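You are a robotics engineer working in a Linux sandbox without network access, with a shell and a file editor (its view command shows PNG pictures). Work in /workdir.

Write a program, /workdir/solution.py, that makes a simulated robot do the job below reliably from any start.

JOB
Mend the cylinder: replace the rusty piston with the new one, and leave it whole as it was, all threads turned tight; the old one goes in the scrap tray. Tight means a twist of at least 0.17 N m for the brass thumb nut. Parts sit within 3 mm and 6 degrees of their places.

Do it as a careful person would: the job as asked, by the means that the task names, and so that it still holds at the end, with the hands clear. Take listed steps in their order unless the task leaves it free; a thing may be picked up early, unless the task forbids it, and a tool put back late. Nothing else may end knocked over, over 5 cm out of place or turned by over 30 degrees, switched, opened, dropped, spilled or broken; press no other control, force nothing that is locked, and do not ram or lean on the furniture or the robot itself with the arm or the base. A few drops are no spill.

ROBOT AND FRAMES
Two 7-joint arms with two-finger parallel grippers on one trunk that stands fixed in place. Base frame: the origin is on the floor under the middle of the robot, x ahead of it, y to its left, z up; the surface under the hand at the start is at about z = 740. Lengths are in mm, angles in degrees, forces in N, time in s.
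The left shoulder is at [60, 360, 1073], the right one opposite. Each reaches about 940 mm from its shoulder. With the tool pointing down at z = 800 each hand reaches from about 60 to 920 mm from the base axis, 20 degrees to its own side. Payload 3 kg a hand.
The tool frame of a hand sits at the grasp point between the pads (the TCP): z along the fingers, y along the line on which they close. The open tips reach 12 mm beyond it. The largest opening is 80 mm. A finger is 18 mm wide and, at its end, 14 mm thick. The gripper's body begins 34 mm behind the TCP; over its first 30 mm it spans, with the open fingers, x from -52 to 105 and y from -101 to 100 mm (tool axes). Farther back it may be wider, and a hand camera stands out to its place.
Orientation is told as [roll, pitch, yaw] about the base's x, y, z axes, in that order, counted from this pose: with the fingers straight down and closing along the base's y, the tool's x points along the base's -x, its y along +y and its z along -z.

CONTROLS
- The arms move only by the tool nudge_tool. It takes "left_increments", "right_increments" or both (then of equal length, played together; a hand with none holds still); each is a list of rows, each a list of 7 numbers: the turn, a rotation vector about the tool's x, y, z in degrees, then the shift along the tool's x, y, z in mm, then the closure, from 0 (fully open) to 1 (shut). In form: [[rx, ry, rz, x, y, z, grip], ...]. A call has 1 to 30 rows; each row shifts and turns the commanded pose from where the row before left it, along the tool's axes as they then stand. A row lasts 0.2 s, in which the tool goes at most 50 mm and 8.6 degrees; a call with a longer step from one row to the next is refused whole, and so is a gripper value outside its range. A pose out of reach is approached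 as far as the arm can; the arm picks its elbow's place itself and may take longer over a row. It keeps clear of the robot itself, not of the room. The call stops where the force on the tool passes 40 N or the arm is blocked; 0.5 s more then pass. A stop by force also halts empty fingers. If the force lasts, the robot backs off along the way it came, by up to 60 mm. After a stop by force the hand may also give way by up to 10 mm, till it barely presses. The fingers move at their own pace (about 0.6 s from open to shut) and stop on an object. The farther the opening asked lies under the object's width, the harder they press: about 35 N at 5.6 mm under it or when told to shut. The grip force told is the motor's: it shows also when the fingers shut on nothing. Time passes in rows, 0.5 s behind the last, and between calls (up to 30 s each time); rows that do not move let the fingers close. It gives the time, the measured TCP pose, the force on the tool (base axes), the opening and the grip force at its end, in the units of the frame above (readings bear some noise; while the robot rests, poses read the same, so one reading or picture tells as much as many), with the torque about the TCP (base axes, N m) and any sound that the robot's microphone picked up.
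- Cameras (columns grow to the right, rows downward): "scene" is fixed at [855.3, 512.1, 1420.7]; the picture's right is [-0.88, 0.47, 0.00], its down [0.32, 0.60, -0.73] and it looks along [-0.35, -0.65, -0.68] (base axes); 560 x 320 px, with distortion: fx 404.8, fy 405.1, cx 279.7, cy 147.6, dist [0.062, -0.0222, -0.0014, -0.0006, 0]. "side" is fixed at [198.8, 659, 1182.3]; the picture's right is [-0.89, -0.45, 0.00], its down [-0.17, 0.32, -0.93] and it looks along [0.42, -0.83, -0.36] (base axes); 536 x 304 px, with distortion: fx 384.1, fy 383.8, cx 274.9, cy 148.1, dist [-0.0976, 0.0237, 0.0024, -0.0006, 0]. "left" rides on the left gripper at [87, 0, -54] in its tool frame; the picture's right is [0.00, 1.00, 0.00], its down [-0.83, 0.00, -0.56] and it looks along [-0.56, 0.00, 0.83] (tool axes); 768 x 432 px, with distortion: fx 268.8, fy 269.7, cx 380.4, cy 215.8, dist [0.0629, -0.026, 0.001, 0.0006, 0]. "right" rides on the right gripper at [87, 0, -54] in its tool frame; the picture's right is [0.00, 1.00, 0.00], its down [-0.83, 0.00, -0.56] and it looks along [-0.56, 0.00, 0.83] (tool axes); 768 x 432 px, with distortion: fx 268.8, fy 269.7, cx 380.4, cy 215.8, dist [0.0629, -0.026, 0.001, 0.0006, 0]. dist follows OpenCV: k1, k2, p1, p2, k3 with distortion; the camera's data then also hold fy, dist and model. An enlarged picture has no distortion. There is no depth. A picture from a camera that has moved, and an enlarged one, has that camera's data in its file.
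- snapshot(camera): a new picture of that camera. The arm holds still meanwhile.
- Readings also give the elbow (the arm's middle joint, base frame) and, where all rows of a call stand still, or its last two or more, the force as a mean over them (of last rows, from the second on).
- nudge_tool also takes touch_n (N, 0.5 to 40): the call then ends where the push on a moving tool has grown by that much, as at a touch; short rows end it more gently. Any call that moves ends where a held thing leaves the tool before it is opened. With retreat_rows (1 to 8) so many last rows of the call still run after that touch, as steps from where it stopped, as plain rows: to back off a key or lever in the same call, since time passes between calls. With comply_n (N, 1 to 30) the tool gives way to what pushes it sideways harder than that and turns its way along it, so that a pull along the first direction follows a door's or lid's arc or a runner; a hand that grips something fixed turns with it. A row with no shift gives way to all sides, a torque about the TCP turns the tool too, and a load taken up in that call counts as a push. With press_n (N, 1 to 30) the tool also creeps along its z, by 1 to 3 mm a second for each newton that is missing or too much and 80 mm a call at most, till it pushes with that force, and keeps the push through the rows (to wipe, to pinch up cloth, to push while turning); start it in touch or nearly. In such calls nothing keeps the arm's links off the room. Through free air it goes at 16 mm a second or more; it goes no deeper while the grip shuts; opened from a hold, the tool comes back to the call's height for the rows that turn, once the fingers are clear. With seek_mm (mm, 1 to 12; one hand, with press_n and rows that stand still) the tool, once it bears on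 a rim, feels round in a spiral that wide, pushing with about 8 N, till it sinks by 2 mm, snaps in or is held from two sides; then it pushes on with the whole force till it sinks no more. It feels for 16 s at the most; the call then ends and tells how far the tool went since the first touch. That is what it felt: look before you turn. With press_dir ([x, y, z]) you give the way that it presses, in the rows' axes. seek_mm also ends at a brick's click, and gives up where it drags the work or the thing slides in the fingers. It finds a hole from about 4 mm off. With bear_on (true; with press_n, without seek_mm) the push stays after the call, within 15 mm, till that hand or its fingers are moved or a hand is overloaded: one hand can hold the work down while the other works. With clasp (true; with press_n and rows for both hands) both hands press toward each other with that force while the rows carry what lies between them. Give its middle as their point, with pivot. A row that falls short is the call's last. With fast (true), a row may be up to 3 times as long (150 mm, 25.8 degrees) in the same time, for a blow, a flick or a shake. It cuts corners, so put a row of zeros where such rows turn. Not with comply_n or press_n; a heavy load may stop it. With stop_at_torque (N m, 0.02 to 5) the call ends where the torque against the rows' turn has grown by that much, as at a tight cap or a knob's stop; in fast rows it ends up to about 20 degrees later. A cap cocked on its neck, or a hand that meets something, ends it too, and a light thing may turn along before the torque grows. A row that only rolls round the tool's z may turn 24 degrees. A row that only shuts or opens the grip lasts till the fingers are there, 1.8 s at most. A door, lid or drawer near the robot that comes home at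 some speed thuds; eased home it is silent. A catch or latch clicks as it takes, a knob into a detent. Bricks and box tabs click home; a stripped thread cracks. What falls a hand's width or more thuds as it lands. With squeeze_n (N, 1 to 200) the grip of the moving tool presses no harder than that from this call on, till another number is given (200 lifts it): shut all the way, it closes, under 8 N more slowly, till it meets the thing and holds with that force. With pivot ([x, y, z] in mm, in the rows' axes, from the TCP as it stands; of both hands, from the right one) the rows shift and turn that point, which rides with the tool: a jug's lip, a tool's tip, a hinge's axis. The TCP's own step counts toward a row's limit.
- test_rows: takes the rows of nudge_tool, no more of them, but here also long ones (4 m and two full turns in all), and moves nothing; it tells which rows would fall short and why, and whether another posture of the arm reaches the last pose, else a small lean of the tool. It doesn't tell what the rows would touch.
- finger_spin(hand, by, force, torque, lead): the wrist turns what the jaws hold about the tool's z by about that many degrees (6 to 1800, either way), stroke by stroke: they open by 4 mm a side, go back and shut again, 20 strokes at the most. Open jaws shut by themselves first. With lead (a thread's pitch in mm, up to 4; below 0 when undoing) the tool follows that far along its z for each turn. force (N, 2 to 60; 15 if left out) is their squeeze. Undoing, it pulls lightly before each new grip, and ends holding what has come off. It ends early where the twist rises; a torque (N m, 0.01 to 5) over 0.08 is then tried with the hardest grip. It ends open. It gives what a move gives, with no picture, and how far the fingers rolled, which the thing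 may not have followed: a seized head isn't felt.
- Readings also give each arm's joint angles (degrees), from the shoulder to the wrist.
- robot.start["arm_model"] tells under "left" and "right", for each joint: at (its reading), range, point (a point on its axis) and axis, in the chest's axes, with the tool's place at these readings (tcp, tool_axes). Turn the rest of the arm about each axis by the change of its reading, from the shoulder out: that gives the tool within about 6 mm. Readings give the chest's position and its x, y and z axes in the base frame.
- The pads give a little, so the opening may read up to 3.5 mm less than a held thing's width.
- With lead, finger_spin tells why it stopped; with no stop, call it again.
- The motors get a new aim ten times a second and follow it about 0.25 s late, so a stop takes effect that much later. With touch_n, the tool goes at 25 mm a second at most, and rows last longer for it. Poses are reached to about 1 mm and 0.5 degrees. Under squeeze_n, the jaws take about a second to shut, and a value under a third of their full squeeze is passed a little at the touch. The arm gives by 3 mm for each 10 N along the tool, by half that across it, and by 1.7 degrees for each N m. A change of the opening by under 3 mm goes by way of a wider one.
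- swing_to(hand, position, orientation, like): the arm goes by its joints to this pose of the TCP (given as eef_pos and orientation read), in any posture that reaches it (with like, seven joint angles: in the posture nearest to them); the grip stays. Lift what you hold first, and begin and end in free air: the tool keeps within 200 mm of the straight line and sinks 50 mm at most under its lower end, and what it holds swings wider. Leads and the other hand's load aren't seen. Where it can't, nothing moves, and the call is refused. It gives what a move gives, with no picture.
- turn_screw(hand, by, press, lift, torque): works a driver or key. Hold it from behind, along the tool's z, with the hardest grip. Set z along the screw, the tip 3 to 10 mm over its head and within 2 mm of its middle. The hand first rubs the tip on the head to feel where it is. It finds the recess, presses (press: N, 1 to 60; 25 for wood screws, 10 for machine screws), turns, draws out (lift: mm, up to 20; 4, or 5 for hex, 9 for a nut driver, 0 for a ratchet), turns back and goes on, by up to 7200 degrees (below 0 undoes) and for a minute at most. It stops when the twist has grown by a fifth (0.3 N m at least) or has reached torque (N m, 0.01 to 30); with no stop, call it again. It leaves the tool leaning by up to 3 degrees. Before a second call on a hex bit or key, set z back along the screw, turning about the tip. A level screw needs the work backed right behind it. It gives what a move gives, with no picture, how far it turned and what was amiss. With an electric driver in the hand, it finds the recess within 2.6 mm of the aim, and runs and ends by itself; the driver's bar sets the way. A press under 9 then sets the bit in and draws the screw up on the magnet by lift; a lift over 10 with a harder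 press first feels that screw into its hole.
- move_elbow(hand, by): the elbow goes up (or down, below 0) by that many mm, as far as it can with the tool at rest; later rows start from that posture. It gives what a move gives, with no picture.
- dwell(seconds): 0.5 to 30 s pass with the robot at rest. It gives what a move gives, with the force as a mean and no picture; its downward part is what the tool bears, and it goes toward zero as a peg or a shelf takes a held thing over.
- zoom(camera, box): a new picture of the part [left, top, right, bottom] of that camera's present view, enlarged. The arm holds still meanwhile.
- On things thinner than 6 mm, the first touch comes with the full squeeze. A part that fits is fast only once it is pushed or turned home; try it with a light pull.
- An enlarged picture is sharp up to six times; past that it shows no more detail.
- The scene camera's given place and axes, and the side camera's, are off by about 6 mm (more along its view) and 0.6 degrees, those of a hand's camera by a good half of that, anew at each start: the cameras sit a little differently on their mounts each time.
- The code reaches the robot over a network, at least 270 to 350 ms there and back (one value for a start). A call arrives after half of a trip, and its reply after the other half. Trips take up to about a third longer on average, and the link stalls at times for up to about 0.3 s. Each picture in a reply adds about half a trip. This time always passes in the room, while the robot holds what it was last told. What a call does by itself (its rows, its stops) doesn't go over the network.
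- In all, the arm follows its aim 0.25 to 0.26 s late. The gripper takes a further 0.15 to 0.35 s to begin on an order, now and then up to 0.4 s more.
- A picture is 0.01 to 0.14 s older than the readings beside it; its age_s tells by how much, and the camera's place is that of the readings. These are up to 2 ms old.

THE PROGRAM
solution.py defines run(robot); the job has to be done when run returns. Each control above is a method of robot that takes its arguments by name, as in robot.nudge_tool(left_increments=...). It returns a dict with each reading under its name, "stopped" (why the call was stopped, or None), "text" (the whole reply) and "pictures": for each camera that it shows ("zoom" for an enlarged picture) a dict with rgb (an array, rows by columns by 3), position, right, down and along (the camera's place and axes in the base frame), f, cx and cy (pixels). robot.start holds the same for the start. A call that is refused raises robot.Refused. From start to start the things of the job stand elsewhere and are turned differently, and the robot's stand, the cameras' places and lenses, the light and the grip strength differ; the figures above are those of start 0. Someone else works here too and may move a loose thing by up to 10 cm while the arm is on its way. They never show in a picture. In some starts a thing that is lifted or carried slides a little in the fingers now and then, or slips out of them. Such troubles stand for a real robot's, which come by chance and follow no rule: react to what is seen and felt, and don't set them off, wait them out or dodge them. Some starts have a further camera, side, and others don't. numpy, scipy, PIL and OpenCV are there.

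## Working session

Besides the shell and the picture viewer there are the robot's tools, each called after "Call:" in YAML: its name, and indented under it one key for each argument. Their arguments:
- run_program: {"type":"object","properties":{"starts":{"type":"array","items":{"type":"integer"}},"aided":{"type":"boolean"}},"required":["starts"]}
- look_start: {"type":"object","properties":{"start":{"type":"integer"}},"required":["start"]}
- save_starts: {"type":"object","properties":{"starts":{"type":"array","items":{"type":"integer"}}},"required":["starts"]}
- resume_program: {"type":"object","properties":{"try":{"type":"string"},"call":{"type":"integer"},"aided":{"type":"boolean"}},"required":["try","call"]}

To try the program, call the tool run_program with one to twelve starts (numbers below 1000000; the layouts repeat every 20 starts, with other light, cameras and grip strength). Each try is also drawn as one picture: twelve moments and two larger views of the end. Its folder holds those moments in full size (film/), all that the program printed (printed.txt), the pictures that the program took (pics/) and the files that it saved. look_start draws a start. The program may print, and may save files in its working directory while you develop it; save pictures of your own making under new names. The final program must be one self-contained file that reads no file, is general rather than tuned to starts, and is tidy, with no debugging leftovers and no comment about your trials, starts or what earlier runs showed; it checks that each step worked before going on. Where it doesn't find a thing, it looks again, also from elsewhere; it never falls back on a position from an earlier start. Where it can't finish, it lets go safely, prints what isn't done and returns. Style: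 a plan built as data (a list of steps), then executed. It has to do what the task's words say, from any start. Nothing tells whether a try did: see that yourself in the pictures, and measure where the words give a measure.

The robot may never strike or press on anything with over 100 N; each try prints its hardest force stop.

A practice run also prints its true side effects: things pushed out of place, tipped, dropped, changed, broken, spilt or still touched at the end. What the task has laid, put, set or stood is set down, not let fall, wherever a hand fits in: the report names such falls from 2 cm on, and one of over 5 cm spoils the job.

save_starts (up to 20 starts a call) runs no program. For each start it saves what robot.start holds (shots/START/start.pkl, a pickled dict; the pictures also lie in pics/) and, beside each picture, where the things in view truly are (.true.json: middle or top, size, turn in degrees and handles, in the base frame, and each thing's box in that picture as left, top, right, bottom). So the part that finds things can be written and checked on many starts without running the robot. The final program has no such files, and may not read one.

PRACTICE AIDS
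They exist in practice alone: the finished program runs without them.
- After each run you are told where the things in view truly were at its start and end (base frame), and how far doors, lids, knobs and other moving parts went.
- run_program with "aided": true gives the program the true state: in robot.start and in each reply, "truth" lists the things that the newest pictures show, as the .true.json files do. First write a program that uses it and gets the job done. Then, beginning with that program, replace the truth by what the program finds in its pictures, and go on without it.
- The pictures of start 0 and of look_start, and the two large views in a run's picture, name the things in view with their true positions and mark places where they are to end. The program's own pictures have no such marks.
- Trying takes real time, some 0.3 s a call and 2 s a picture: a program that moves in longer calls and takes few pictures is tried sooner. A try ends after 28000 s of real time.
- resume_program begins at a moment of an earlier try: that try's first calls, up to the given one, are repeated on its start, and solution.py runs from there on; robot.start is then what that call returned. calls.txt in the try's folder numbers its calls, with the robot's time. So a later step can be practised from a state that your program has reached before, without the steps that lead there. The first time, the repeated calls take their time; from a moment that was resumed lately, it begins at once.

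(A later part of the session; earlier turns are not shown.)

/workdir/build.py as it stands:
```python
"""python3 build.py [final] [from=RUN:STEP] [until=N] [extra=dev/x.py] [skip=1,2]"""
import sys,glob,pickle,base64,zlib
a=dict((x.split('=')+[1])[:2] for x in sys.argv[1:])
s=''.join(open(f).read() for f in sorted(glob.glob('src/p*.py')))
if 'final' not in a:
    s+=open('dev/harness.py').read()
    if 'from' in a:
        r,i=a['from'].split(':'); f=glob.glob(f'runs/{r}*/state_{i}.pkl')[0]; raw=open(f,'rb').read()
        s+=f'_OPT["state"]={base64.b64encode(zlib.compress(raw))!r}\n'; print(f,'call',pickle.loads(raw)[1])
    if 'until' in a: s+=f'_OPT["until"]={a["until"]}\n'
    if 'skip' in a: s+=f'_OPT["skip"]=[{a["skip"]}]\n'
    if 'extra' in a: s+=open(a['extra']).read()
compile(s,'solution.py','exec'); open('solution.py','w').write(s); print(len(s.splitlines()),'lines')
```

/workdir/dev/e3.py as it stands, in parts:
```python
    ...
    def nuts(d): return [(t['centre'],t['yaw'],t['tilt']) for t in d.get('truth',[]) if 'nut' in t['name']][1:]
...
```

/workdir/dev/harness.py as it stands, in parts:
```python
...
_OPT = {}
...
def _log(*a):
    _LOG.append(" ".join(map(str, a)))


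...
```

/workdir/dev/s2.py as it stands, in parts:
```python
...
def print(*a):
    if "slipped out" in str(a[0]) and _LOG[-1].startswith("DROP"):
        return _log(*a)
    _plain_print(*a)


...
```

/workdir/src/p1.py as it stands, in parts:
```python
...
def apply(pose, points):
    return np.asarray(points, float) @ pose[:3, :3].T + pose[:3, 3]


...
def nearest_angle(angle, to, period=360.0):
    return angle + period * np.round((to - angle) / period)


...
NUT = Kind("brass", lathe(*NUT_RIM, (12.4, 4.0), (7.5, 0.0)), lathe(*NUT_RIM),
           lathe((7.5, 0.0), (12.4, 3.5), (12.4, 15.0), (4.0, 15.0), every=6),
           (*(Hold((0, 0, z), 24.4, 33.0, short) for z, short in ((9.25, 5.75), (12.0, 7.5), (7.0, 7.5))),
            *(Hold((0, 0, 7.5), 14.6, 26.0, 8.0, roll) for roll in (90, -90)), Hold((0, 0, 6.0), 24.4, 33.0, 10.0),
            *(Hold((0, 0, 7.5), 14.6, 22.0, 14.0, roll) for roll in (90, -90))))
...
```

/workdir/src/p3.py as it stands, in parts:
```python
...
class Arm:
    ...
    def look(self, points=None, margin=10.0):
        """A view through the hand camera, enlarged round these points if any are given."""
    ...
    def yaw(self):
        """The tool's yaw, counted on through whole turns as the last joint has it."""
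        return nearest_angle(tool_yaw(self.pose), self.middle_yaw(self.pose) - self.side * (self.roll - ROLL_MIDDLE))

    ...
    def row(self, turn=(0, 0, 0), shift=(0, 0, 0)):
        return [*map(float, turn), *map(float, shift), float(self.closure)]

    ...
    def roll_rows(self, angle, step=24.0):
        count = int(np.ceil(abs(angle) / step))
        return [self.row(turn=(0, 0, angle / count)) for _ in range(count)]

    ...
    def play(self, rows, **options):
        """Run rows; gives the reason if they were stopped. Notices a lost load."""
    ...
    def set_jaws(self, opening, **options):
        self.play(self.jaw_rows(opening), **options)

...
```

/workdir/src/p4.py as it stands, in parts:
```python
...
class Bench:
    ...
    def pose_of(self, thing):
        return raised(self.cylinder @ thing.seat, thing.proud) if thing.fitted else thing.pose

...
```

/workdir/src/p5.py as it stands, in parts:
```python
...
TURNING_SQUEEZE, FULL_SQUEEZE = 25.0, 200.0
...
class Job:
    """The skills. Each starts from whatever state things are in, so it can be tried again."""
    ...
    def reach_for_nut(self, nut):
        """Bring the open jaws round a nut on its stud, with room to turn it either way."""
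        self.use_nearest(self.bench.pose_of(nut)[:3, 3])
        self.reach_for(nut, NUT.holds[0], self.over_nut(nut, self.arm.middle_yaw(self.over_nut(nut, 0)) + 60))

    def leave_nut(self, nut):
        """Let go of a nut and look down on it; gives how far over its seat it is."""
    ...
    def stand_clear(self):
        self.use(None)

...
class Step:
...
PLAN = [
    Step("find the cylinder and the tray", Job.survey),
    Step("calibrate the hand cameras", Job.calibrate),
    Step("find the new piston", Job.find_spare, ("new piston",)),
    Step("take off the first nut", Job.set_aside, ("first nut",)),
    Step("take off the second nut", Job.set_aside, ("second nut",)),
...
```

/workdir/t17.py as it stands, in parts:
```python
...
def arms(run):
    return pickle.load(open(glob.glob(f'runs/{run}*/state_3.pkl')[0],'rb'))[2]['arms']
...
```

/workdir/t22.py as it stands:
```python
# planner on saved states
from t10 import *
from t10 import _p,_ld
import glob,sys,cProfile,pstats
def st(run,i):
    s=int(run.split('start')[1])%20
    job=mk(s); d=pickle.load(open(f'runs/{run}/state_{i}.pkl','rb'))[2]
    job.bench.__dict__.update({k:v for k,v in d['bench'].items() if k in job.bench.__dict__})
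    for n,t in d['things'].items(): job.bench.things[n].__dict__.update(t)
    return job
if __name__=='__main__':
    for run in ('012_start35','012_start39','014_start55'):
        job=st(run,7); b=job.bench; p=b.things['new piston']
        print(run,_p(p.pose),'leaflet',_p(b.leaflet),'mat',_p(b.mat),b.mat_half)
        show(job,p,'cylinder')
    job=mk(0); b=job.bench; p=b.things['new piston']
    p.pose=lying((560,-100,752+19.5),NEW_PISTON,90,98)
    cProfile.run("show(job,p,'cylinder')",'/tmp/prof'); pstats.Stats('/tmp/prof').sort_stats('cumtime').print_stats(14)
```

```bash
cd /workdir && grep -l CRACK runs/*/printed.txt; cat > dev/e7.py <<'EOF'


def _nut_yaw(job, nut):
    pose = job.bench.pose_of(nut)
    job.arm.look(apply(pose, NUT.hull), 14.0)
    ts = [t for t in _OPT["spy"].last_truth if t["name"] == "brass thumb nut" and "centre" in t]
    return min(ts, key=lambda t: np.linalg.norm(t["centre"][:2] - pose[:2, 3]))["yaw"]


def _probe(job, tag, nut, steps):
    job.reach_for_nut(nut)
    arm = job.arm
    n0 = _nut_yaw(job, nut)
    arm.set_jaws(0, squeeze_n=FULL_SQUEEZE)
    y0, rows = arm.yaw(), []
    for step in steps:
        arm.play(arm.roll_rows(step, 2.0))
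        first = arm.twist
        arm.play([arm.row()])
        rows.append((step, round(y0 - arm.yaw(), 1), nearest_angle(n0 - _nut_yaw(job, nut), 0), round(first, 2), round(arm.twist, 2)))
    job.leave_nut(nut)
    _log("PROBE", tag, nut.name, [tuple(map(float, r)) for r in rows])


_plain_spare = Job.find_spare


def _spare(job, name):
    _probe(job, "start", job.bench.nuts[0], [-2] * 8 + [2] * 12 + [-2] * 4)
    _plain_spare(job, name)


PLAN[2] = Step(PLAN[2].words, _spare, PLAN[2].subjects)


def _after(job):
    _probe(job, "end", job.bench.nuts[int(job.arms[0].shoulder[0] * 1000 % 2 < 1)], [-2] * 8 + [2] * 16)
    job.stand_clear()


_OPT["after"] = _after
EOF
python3 build.py extra=dev/e7.py
```

```text
2064 lines
```

Call:
run_program:
  starts: [220,222,223,225,226,227]
  aided: true

```text
start 220: the program ran to its end; ended at 916 s after 515 calls; force stops 0; side effects: none; picture: runs/031_start220/film.png
truly, at the start (base frame, mm): demonstration cylinder middle [517.0, 32.0, 805.0], turned -100.0 degrees; new piston middle [601.0, 180.0, 799.0], turned 34.0 degrees; cylinder cover middle [517.0, 32.0, 841.0], turned -100.0 degrees; brass thumb nut middle [525.0, 75.0, 855.0], turned -100.0 degrees; brass thumb nut middle [510.0, -12.0, 855.0], turned -100.0 degrees; rusty piston middle [517.0, 32.0, 833.0], turned -100.0 degrees; scrap tray top [628.0, -216.0, 756.0], turned 93.0 degrees; scrap tray middle [628.0, -216.0, 767.0], turned -87.0 degrees; cylinder service board middle [555.0, 30.0, 746.0], turned -87.0 degrees; cylinder leaflet middle [861.0, 11.0, 873.0], turned -91.0 degrees
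truly, at the end (base frame, mm): demonstration cylinder middle [517.0, 32.0, 805.0], turned -100.0 degrees; new piston middle [518.0, 31.0, 833.0], turned 39.0 degrees; cylinder cover middle [517.0, 31.0, 841.0], turned -100.0 degrees; brass thumb nut middle [525.0, 75.0, 855.0], turned -81.0 degrees; brass thumb nut middle [510.0, -12.0, 855.0], turned 45.0 degrees; rusty piston middle [627.0, -217.0, 803.0], turned -102.0 degrees; scrap tray top [628.0, -216.0, 756.0], turned 93.0 degrees; yellow light sensor middle [494.0, 718.0, 749.0], turned -15.0 degrees
FINISHED at call 515

start 222: the program ran to its end; ended at 928 s after 496 calls; force stops 0; side effects: none; picture: runs/031_start222/film.png
truly, at the start (base frame, mm): demonstration cylinder middle [650.0, 0.0, 805.0], turned -123.0 degrees; new piston middle [678.0, 280.0, 799.0], turned -33.0 degrees; cylinder cover middle [650.0, 0.0, 841.0], turned -123.0 degrees; brass thumb nut middle [674.0, 37.0, 855.0], turned -123.0 degrees; brass thumb nut middle [626.0, -37.0, 855.0], turned -123.0 degrees; rusty piston middle [650.0, 0.0, 833.0], turned -123.0 degrees; scrap tray top [713.0, -235.0, 756.0], turned 91.0 degrees; scrap tray middle [713.0, -235.0, 767.0], turned -89.0 degrees; cylinder service board middle [649.0, 14.0, 746.0], turned -89.0 degrees
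truly, at the end (base frame, mm): demonstration cylinder middle [650.0, 0.0, 805.0], turned -123.0 degrees; new piston middle [651.0, 0.0, 833.0], turned -66.0 degrees; cylinder cover middle [651.0, 0.0, 841.0], turned -123.0 degrees; brass thumb nut middle [674.0, 37.0, 855.0], turned -17.0 degrees; brass thumb nut middle [626.0, -37.0, 855.0], turned -33.0 degrees; rusty piston middle [711.0, -232.0, 803.0], turned -133.0 degrees; scrap tray top [713.0, -235.0, 756.0], turned 91.0 degrees
FINISHED at call 496

start 223: the program ran to its end; ended at 852 s after 483 calls; force stops 0; side effects: none; picture: runs/031_start223/film.png
truly, at the start (base frame, mm): demonstration cylinder middle [488.0, 65.0, 805.0], turned -89.0 degrees; new piston middle [607.0, 26.0, 799.0], turned 174.0 degrees; cylinder cover middle [488.0, 65.0, 841.0], turned -89.0 degrees; brass thumb nut middle [487.0, 109.0, 855.0], turned -89.0 degrees; brass thumb nut middle [488.0, 21.0, 855.0], turned -89.0 degrees; rusty piston middle [488.0, 65.0, 833.0], turned -89.0 degrees; scrap tray top [565.0, -270.0, 756.0], turned 91.0 degrees; scrap tray middle [565.0, -270.0, 767.0], turned -89.0 degrees; cylinder leaflet middle [817.0, 206.0, 873.0], turned -90.0 degrees; cylinder service board middle [499.0, -22.0, 746.0], turned -89.0 degrees
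truly, at the end (base frame, mm): demonstration cylinder middle [487.0, 64.0, 805.0], turned -90.0 degrees; new piston middle [487.0, 64.0, 833.0], turned 173.0 degrees; cylinder cover middle [487.0, 65.0, 841.0], turned -90.0 degrees; brass thumb nut middle [486.0, 108.0, 855.0], turned -1.0 degrees; brass thumb nut middle [487.0, 20.0, 855.0], turned 5.0 degrees; rusty piston middle [564.0, -269.0, 803.0], turned -88.0 degrees; scrap tray top [565.0, -271.0, 756.0], turned 91.0 degrees
FINISHED at call 483

start 225: the program ran to its end; ended at 891 s after 486 calls; force stops 0; side effects: none; picture: runs/031_start225/film.png
truly, at the start (base frame, mm): demonstration cylinder middle [545.0, 12.0, 805.0], turned -59.0 degrees; new piston middle [702.0, -30.0, 799.0], turned 45.0 degrees; cylinder cover middle [545.0, 12.0, 841.0], turned -59.0 degrees; brass thumb nut middle [522.0, 50.0, 855.0], turned -59.0 degrees; brass thumb nut middle [567.0, -26.0, 855.0], turned -59.0 degrees; rusty piston middle [545.0, 12.0, 833.0], turned -59.0 degrees; scrap tray top [622.0, -273.0, 756.0], turned 91.0 degrees; scrap tray middle [622.0, -273.0, 767.0], turned -89.0 degrees; cylinder service board middle [556.0, -24.0, 746.0], turned -89.0 degrees
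truly, at the end (base frame, mm): demonstration cylinder middle [545.0, 12.0, 805.0], turned -59.0 degrees; new piston middle [545.0, 12.0, 833.0], turned 45.0 degrees; cylinder cover middle [545.0, 12.0, 841.0], turned -59.0 degrees; brass thumb nut middle [522.0, 50.0, 855.0], turned -15.0 degrees; brass thumb nut middle [567.0, -26.0, 855.0], turned 16.0 degrees; rusty piston middle [621.0, -273.0, 803.0], turned -59.0 degrees; scrap tray top [622.0, -273.0, 756.0], turned 91.0 degrees; yellow light sensor middle [494.0, 669.0, 749.0], turned -15.0 degrees
FINISHED at call 486

start 226: the program ran to its end; ended at 899 s after 490 calls; force stops 0; side effects: none; picture: runs/031_start226/film.png
truly, at the start (base frame, mm): demonstration cylinder middle [541.0, 241.0, 805.0], turned -99.0 degrees; new piston middle [598.0, 386.0, 799.0], turned -10.0 degrees; cylinder cover middle [541.0, 241.0, 841.0], turned -99.0 degrees; brass thumb nut middle [548.0, 284.0, 855.0], turned -99.0 degrees; brass thumb nut middle [534.0, 197.0, 855.0], turned -99.0 degrees; rusty piston middle [541.0, 241.0, 833.0], turned -99.0 degrees; scrap tray top [565.0, -82.0, 756.0], turned 92.0 degrees; cylinder leaflet middle [813.0, 34.0, 873.0], turned -91.0 degrees; scrap tray middle [565.0, -82.0, 767.0], turned -88.0 degrees; yellow light sensor middle [444.0, 768.0, 749.0], turned -15.0 degrees; cylinder service board middle [495.0, 165.0, 746.0], turned -88.0 degrees; purple mini valve middle [578.0, 770.0, 749.0], turned 10.0 degrees
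truly, at the end (base frame, mm): demonstration cylinder middle [541.0, 241.0, 805.0], turned -100.0 degrees; new piston middle [541.0, 241.0, 833.0], turned -5.0 degrees; cylinder cover middle [541.0, 241.0, 841.0], turned -100.0 degrees; brass thumb nut middle [548.0, 284.0, 855.0], turned 32.0 degrees; brass thumb nut middle [533.0, 197.0, 855.0], turned 8.0 degrees; rusty piston middle [565.0, -81.0, 803.0], turned -104.0 degrees; scrap tray top [565.0, -82.0, 756.0], turned 92.0 degrees
FINISHED at call 490

start 227: the program ran to its end; ended at 904 s after 504 calls; force stops 0; side effects: none; picture: runs/031_start227/film.png
truly, at the start (base frame, mm): demonstration cylinder middle [549.0, 111.0, 805.0], turned -137.0 degrees; new piston middle [742.0, 182.0, 799.0], turned -107.0 degrees; cylinder cover middle [549.0, 111.0, 841.0], turned -137.0 degrees; brass thumb nut middle [582.0, 141.0, 855.0], turned -137.0 degrees; brass thumb nut middle [517.0, 82.0, 855.0], turned -137.0 degrees; rusty piston middle [549.0, 111.0, 833.0], turned -137.0 degrees; scrap tray top [649.0, -158.0, 756.0], turned 91.0 degrees; scrap tray middle [649.0, -158.0, 767.0], turned -89.0 degrees; cylinder service board middle [586.0, 92.0, 746.0], turned -89.0 degrees
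truly, at the end (base frame, mm): demonstration cylinder middle [549.0, 112.0, 805.0], turned -137.0 degrees; new piston middle [550.0, 112.0, 833.0], turned -140.0 degrees; cylinder cover middle [550.0, 112.0, 841.0], turned -137.0 degrees; brass thumb nut middle [582.0, 142.0, 855.0], turned 4.0 degrees; brass thumb nut middle [517.0, 83.0, 855.0], turned -14.0 degrees; rusty piston middle [647.0, -157.0, 803.0], turned -148.0 degrees; scrap tray top [649.0, -157.0, 756.0], turned 91.0 degrees
Setback while trying to fit the cover: the cover is not as it was last seen.
FINISHED at call 504
```

```bash
cd /workdir && python3 build.py final && cat > pl.py <<'EOF'
import sys,glob,re,numpy as np,cv2
runs=sorted(glob.glob(f'runs/{sys.argv[1]}_*'))
W,H=420,300
img=np.full((2*H,W*len(runs)//1,3),255,np.uint8)
for i,r in enumerate(runs):
    for l in open(r+'/log.txt'):
        if l.startswith('PROBE'):
            tag=l.split()[1]; rows=np.array(eval(l[l.index('['):]))
            oy=H*(tag=='end'); ox=W*i
            P=lambda a,t:(int(ox+W/2+a*10),int(oy+H*0.6-t*320))
            for t in (-0.17,0,0.17,0.34): cv2.line(img,P(-20,t),P(20,t),(200,200,200))
            cv2.line(img,P(0,-.3),P(0,.5),(200,200,200))
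            cv2.putText(img,r[-3:]+' '+tag,(ox+5,oy+15),0,0.5,(0,0,0))
            prev=None
            for s,h,n,a,b in rows:
                c=(0,0,255) if s>0 else (255,0,0)
                for t in (a,b): cv2.circle(img,P(n,t),2,c,-1)
                if prev: cv2.line(img,prev,P(n,(a+b)/2),c)
                prev=P(n,(a+b)/2)
            print(r[-3:],tag,' '.join(f'{h:.0f}/{n:.0f}:{(a+b)/2:.2f}' for s,h,n,a,b in rows))
n=len(runs); img=np.vstack([img[:,:W*3],img[:,W*3:]]) if n==6 else img
cv2.imwrite('my/t.png',img)
EOF
python3 pl.py 031
```

```text
1872 lines
220 start -2/-2:-0.00 -4/-4:-0.03 -6/-6:-0.04 -8/-8:-0.01 -10/-10:-0.03 -12/-12:-0.04 -14/-14:-0.01 -16/-16:0.01 -14/-15:0.05 -12/-13:-0.03 -10/-11:0.04 -8/-10:0.01 -6/-8:-0.03 -4/-7:0.04 -2/-6:-0.04 0/-6:0.01 2/-4:0.04 4/-3:0.04 6/-1:0.04 8/1:0.05 6/0:-0.03 4/-2:-0.03 2/-4:-0.06 0/-7:-0.03
220 end -2/0:-0.12 -4/0:-0.17 -6/-1:-0.04 -8/-1:-0.07 -10/-1:0.02 -12/-1:0.03 -14/-1:0.01 -16/-1:-0.07 -14/0:0.20 -12/1:0.27 -10/3:0.23 -8/4:0.27 -6/6:0.24 -4/8:0.33 -2/8:0.29 -0/9:0.22 2/9:0.23 4/9:0.23 6/9:0.18 8/9:0.17 10/10:0.15 12/10:0.07 14/10:0.04 16/10:0.06
222 start -2/-2:-0.04 -4/-4:-0.04 -6/-7:-0.04 -8/-9:-0.03 -10/-12:-0.04 -12/-13:0.01 -14/-16:-0.01 -16/-18:0.01 -14/-16:-0.03 -12/-14:0.05 -10/-12:0.01 -8/-11:0.01 -6/-9:0.04 -4/-7:-0.01 -2/-5:0.03 -0/-3:0.06 2/-1:0.06 4/1:0.03 6/3:0.01 8/5:0.08 6/3:-0.01 4/1:-0.01 2/-1:-0.05 0/-3:-0.01
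222 end -2/0:-0.04 -4/0:0.07 -6/0:-0.01 -8/0:-0.12 -10/-1:-0.20 -12/-2:-0.14 -14/-4:-0.08 -16/-6:-0.17 -14/-6:0.13 -12/-5:0.21 -10/-3:0.21 -8/-2:0.24 -6/0:0.20 -4/2:0.27 -2/3:0.29 -0/5:0.25 2/7:0.33 4/8:0.34 6/10:0.34 8/10:0.26 10/11:0.30 12/11:0.29 14/11:0.18 16/11:0.17
223 start -2/-1:-0.07 -4/-3:-0.01 -6/-5:-0.01 -8/-7:-0.01 -10/-9:0.02 -12/-11:-0.01 -14/-13:-0.01 -16/-15:0.00 -14/-13:-0.00 -12/-11:0.04 -10/-10:0.03 -8/-7:0.04 -6/-5:0.05 -4/-3:0.04 -2/-1:0.02 0/1:0.09 2/3:0.07 4/5:0.06 6/7:0.09 8/9:0.08 6/9:-0.03 4/9:0.03 2/9:-0.05 0/8:-0.07
223 end -2/0:-0.08 -4/0:-0.07 -6/0:0.06 -8/0:-0.04 -10/-1:-0.10 -12/-1:-0.10 -14/-3:-0.17 -16/-5:-0.14 -14/-5:0.15 -12/-4:0.20 -10/-2:0.26 -8/-1:0.19 -6/1:0.34 -4/2:0.31 -2/4:0.17 -0/6:0.30 2/7:0.35 4/8:0.32 6/8:0.29 8/9:0.22 10/9:0.31 12/9:0.29 14/10:0.18 16/10:0.21
225 start -2/-2:0.00 -4/-4:-0.03 -6/-6:-0.03 -8/-8:-0.04 -10/-11:0.04 -12/-12:-0.01 -14/-14:-0.01 -16/-17:0.01 -14/-15:0.02 -12/-13:0.01 -10/-11:0.01 -8/-9:0.03 -6/-7:0.04 -4/-5:0.04 -2/-3:0.03 -0/-1:0.04 2/1:0.09 4/3:0.05 6/5:0.07 8/6:0.06 6/5:0.00 4/3:-0.03 2/0:-0.02 -0/-1:-0.04
225 end -2/-1:-0.21 -4/-3:-0.15 -5/-5:-0.15 -8/-7:-0.14 -10/-9:-0.14 -12/-11:-0.14 -14/-13:-0.04 -16/-16:-0.09 -14/-15:0.07 -12/-13:0.07 -10/-12:0.11 -8/-10:0.14 -6/-8:0.12 -4/-7:0.14 -2/-5:0.12 -0/-3:0.19 2/-2:0.18 4/0:0.29 6/2:0.26 8/3:0.27 10/5:0.33 12/7:0.31 14/8:0.32 16/9:0.30
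226 start -2/-2:-0.04 -4/-3:-0.02 -6/-6:-0.04 -8/-8:-0.02 -10/-10:-0.03 -12/-12:-0.03 -14/-14:-0.01 -16/-16:-0.04 -14/-14:0.04 -12/-12:0.03 -10/-10:0.01 -8/-8:0.03 -6/-6:0.06 -4/-4:0.04 -2/-2:0.04 -0/0:0.04 2/2:0.05 4/4:0.04 6/6:0.08 8/8:0.09 6/6:-0.03 4/4:-0.02 2/2:-0.06 0/0:-0.02
226 end -2/0:-0.12 -4/0:0.01 -6/0:0.04 -8/0:-0.01 -10/0:-0.09 -12/-1:-0.12 -14/-3:-0.12 -16/-5:-0.12 -14/-4:0.17 -12/-3:0.24 -10/-2:0.16 -8/0:0.21 -6/2:0.23 -4/4:0.27 -2/5:0.28 -0/7:0.29 2/9:0.30 4/10:0.28 6/11:0.28 8/12:0.27 10/12:0.28 12/12:0.24 14/13:0.18 16/13:0.14
227 start -2/-2:-0.08 -4/-4:-0.05 -6/-5:-0.05 -8/-7:-0.04 -10/-9:-0.01 -12/-11:-0.02 -14/-13:-0.03 -16/-15:-0.01 -14/-13:0.04 -12/-11:0.04 -10/-9:0.04 -8/-8:0.07 -6/-5:0.04 -4/-3:0.02 -2/-1:0.06 -0/1:0.05 2/3:0.04 4/5:0.07 6/7:0.07 8/9:0.08 6/9:-0.04 4/8:-0.03 2/6:-0.12 0/4:-0.08
227 end -2/-2:-0.16 -4/-4:-0.21 -6/-6:-0.10 -8/-8:-0.11 -10/-10:-0.09 -12/-12:-0.12 -14/-14:-0.04 -16/-16:-0.03 -14/-16:0.05 -12/-16:-0.01 -10/-16:0.01 -8/-16:0.11 -6/-14:0.13 -4/-13:0.13 -3/-11:0.11 -1/-10:0.11 1/-8:0.14 3/-6:0.11 6/-5:0.20 8/-3:0.13 10/-1:0.17 11/0:0.23 13/2:0.30 15/3:0.25
```

View /workdir/my/t.png

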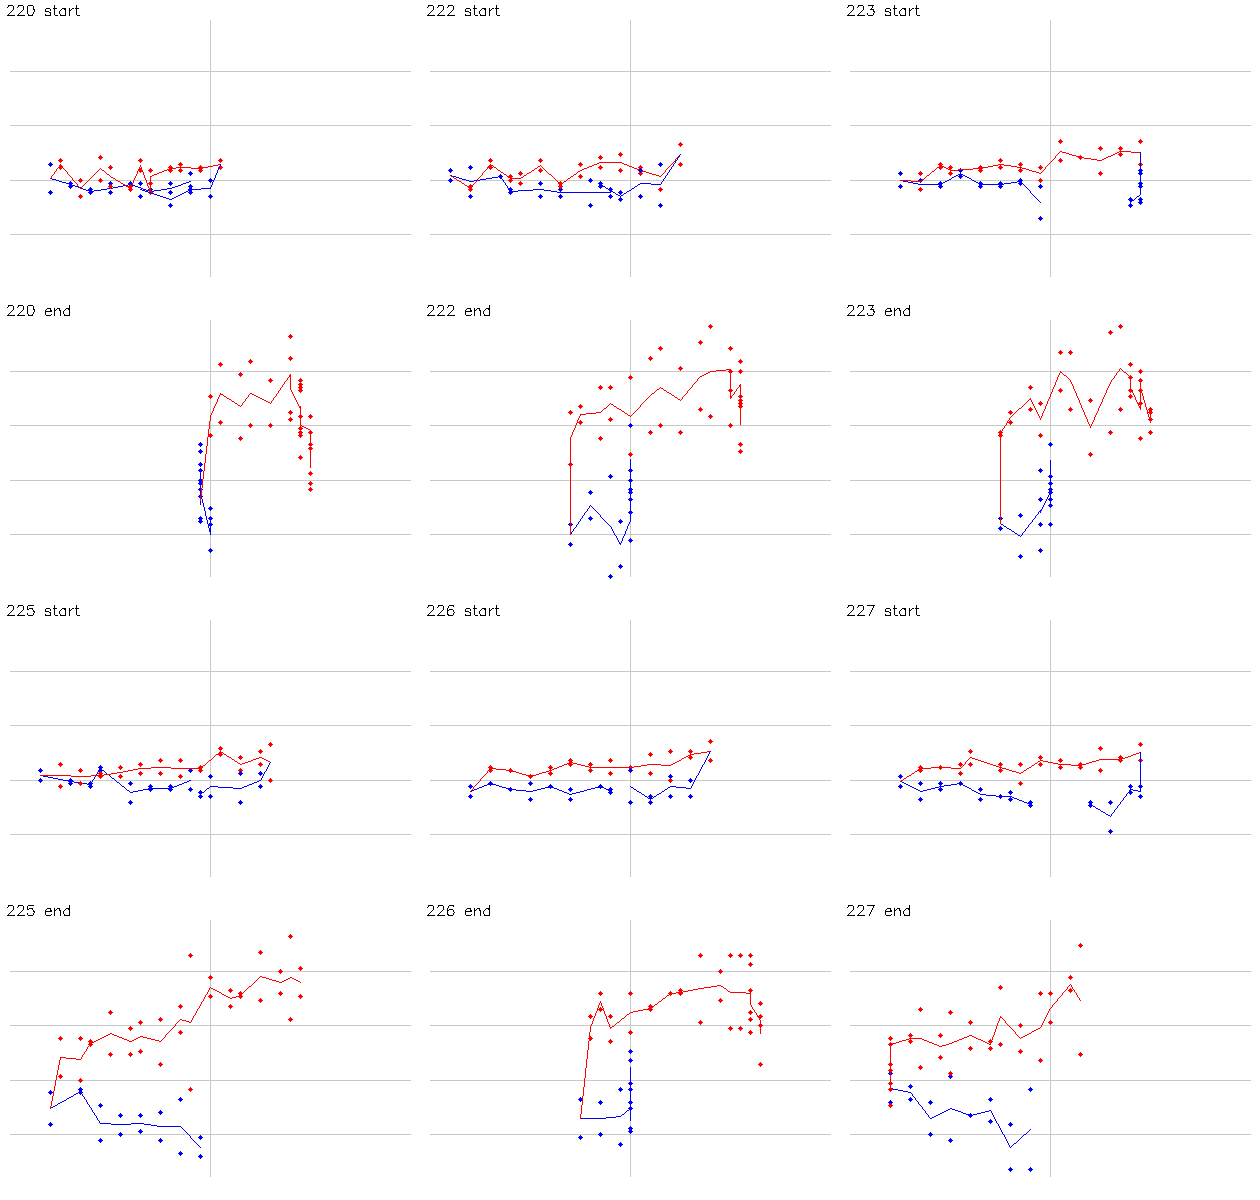

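```bash
cd /workdir
for f in runs/021_start102 runs/024_start104 runs/025_start124 runs/030_start207 runs/030_start210 runs/030_start213; do echo == $f; grep -n -E "hold \(0, 0, (23|2)\.0\)" $f/log.txt | while IFS=: read n rest; do sed -n "${n},$((n+26))p" $f/log.txt | grep -E "pick:|Setback|DROP|TOUCH|carry" | cut -c1-170 | head -4; echo; done; done; cat t30.py; cat ev.py | head -40
```

```text
== runs/021_start102
     pick: cover -> mat: right [714.23 -93.46 789.26] tyaw 117.4 lean 9.9 hold (0, 0, 2.0) short 10.3 exact False grip turn [ 127.28 -127.28   -0.  ] (5.6s)
Setback while trying to take off the cover: the cover slipped out of the fingers.

== runs/024_start104
     pick: cover -> mat: left [ 588.62 -114.47  789.81] tyaw -171.6 lean 15.2 hold (0, 0, 23.0) short 9.7 exact False grip turn [ -0.  -0. -90.] (2.3s)
     carry: [ 400. -290.  752.] yaw -75.00 tilt 0.0 
  #212 t531.4 l n19 {'touch_n': 3.0} p[400.9, -290.0, 784.5] o[-0.3, -0.1, -165.2] F[-0.1, -0.4, -3.7] Tz-0.02 op23.4 J[45, 58, 24, 76, -26, 51, -90] E[255, 118, 1176] ST

== runs/025_start124
     pick: cover -> cylinder: left [604.75 236.69 784.7 ] tyaw 1.8 lean 0.0 hold (0, 0, 23.0) short 9.7 exact False grip turn [ 0.  0. 90.] (2.5s)
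     carry: [540. 170. 752.] yaw -90.00 tilt 0.0 
  #195 t461.0 l n19 {'touch_n': 3.0} p[539.6, 170.5, 786.1] o[0.1, -0.3, 0.0] F[0.3, 0.5, -2.6] Tz0.03 op23.3 J[26, 26, -4, 133, 4, 21, 19] E[253, 270, 1322] STOP stopped

== runs/030_start207
     pick: cover -> cylinder: left [621.27  55.22 789.5 ] tyaw -71.5 lean 16.6 hold (0, 0, 23.0) short 9.7 exact False grip turn [ 0.  0. 60.] 
     carry: [600. 310. 752.] yaw -120.00 tilt 0.0 
  #265 t605.1 l n19 {'touch_n': 3.0} p[599.3, 311.5, 786.1] o[-0.2, 0.1, -60.1] F[0.5, -0.1, -2.5] Tz0.01 op23.6 J[-21, 32, 24, 126, -27, 27, -36] E[286, 414, 1303] STOP 

== runs/030_start210
     pick: cover -> cylinder: right [462.62  59.46 790.44] tyaw 178.6 lean 12.0 hold (0, 0, 2.0) short 10.3 exact False grip turn [ 127.28 -127.28   -0.  ] (1.7s)
     carry: [437.86 171.19 781.53] tyaw 88.8 lean 11.7 
  #240 t505.1 r n21 {'touch_n': 3.0} p[437.0, 172.6, 790.1] o[5.5, 10.3, 179.3] F[0.4, 0.5, -2.5] Tz0.0 op37.8 J[24, 50, 38, 99, -55, 50, -88] E[300, -198, 1227] STOP sto

== runs/030_start213
     pick: cover -> mat: left [524.36 -85.46 790.59] tyaw -93.9 lean 31.8 hold (0, 0, 23.0) short 9.7 exact False grip turn [ 0.  0. 90.] (1.1s)
     carry: [ 500. -270.  752.] yaw 180.00 tilt 0.0 
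  #145 t343.8 l n19 {'touch_n': 3.0} p[500.8, -271.3, 786.2] o[0.0, 0.0, -90.1] F[0.3, -0.6, -2.8] Tz-0.02 op23.4 J[43, 65, 20, 61, -22, 57, -26] E[274, 121, 1136] STOP s

# planner coverage for awkward resting poses
from t22 import *
import multiprocessing as mp
cv2.setNumThreads(1)
def rest(kind,xy,yaw,R,level):
    p=upright((*xy,0),yaw)@frame(turn=R); p[:2,3]-=(p[:3,:3]@(0,0,kind.skin[:,2].max()/2 if kind in (NUT,COVER) else 8.5))[:2]
    return raised(p,level-apply(p,kind.skin)[:,2].min())
def sample(i):
    rng=np.random.default_rng(i); U=rng.uniform; mode=sys.argv[1]
    run=['015_start60','015_start65','015_start61','016_start75','016_start79','015_start66','015_start70','016_start72'][i%8]
    job=st(run,{'nut':9,'cover':8,'piston':7}[mode]); b=job.bench; t=b.things[{'nut':'first nut','cover':'cover','piston':'new piston'}[mode]]; k=t.kind
    from scipy.spatial import KDTree
    obs=KDTree(apply(inverse(b.cylinder),columns(b.obstacles(t))))
    while True:
        if mode=='nut':
            R=[(0,0,0),(180,0,0),(0,90,0)][rng.integers(3)]; xy=np.array((U(-100,100),U(-80,80)))
            out=max(abs(xy)-(80,60)); level=0
            if out<-3: level=16
            if max(abs(xy)-(58,25))<-2: level=96
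            if -3<=out<12.5: continue
            p=rest(k,xy,U(0,360),R,level); own=apply(p,k.skin); 
            if obs.query(own[own[:,2]>level+7])[0].min()<4.5: continue
        else:
            if mode=='cover': R=(rng.choice([0,180])+rng.choice([0,U(-30,30)]),rng.choice([0,U(-15,15)]),0)
            else: R=(0,rng.choice([101,U(60,115)]),0)
            xy=np.array((U(-130,130),U(-110,110))); p=rest(k,xy,U(0,360),R,0); own=apply(p,k.skin)
            out=(abs(own[:,:2])-(80,60)).max(1)
            if ((out<0)&(own[:,2]<16)).any() or obs.query(own)[0].min()<3.5 or obs.query(own)[0].min()>9: continue
            if R[0]%180 or R[1] not in (0,101):
                if not ((out<0)&(own[:,2]<19)).any(): continue
        break
    t.pose,t.sure=b.cylinder@p,True
    t0=time.time(); pl=job.planner(t); c=pl.pick('cylinder',job.arms[0])
    to=c and next(to for to in ('cylinder',*STOPS) if pl.delivery(c[0],c[1],to)[1] is not None)
    return to,f"{i} {run[-2:]} at {xy.round()} z {p[2,3]:.0f} R {np.round(R)} yaw {heading_of(p):.0f}: {to} {c and c[1].hold.centre} {time.time()-t0:.0f}s"
if __name__=='__main__':
    import collections; n=collections.Counter()
    with mp.get_context('fork').Pool(2) as p:
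        for to,r in p.imap(sample,range(int(sys.argv[2]))):
            n[to]+=1
            if to is None or 'all' in sys.argv: print(r)
    print(n)
# python3 ev.py KIND [all] : measure() on the saved examinations
from t17 import *
import multiprocessing as mp
cv2.setNumThreads(1)
CASES=pickle.load(open('cases.pkl','rb'))
def prepared(c):
    kind=globals()[c['kind']]; t=c['truth']
    vs=[View(p,c['gains'],c['corr']) for p in c['pics']]
    for v,p in zip(vs,c['pics']): v.rgb=p['rgb']
    but=[]
    if kind.colour=='brass':
        for o in c['all'] or []:
            if 'centre' in o and o['centre']!=t['centre'] and o['tilt']<1:
                if o['name']=='brass thumb nut': but.append(1.12*(NUT.hull-NUT.middle)+o['centre'])
                if o['name']=='cylinder cover': but.append(1.12*(COVER.hull-COVER.middle)+o['centre']+np.array((0,0,10)))
    seen=[(v,v.patch_of(kind,frame(c['point']-kind.middle),20.0,but)) for v in vs]
    return kind,t,vs,[s for s in seen if s[1]]
def one(i):
    c=CASES[i]; kind,t,vs,seen=prepared(c)
    loc=apply(inverse(c['cyl']),t['centre']).round()
    head=f"{i} {c['run'][1:3]}/{c['run'][9:]}#{c['call']} at {loc} tilt {t['tilt']}: n{len(seen)}"
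    pose=measure(kind,seen) if len(seen)>=2 else None
    if kind is COVER and not seen:
        b=Bench(); b.cylinder=c['cyl']; ps=[b.cover_on_its_back(v,c['point'],20.) for v in vs]; ps=[p for p in ps if p is not None]
        pose=fit_cover(vs,ps[1],(4,4,4,14,7,3)) if len(ps)>=2 else None
    if pose is None: return 99,head+' None'
    d=apply(pose,(0,0,{NUT:7.5,COVER:13}.get(kind,47)))-t['centre']; dt=tilt_of(pose)-t['tilt']
    dy=nearest_angle(heading_of(pose)-t['yaw'],0,180) if kind is COVER else 0
    return max(np.linalg.norm(d)/2.2,abs(dt)/5,abs(dy)/5),head+f" d {d.round(1)} dtilt {dt:.0f} dyaw {dy:.0f}"
if __name__=='__main__':
    idx=[i for i,c in enumerate(CASES) if c['kind']==sys.argv[1]]
    with mp.get_context('fork').Pool(2) as p: res=p.map(one,idx,1)
    for bad,text in res:
        if bad>1 or 'all' in sys.argv: print(text)
    print(len(res),'cases; bad',sum(b>1 for b,_ in res),'median',np.median([b for b,_ in res]).round(2))
```

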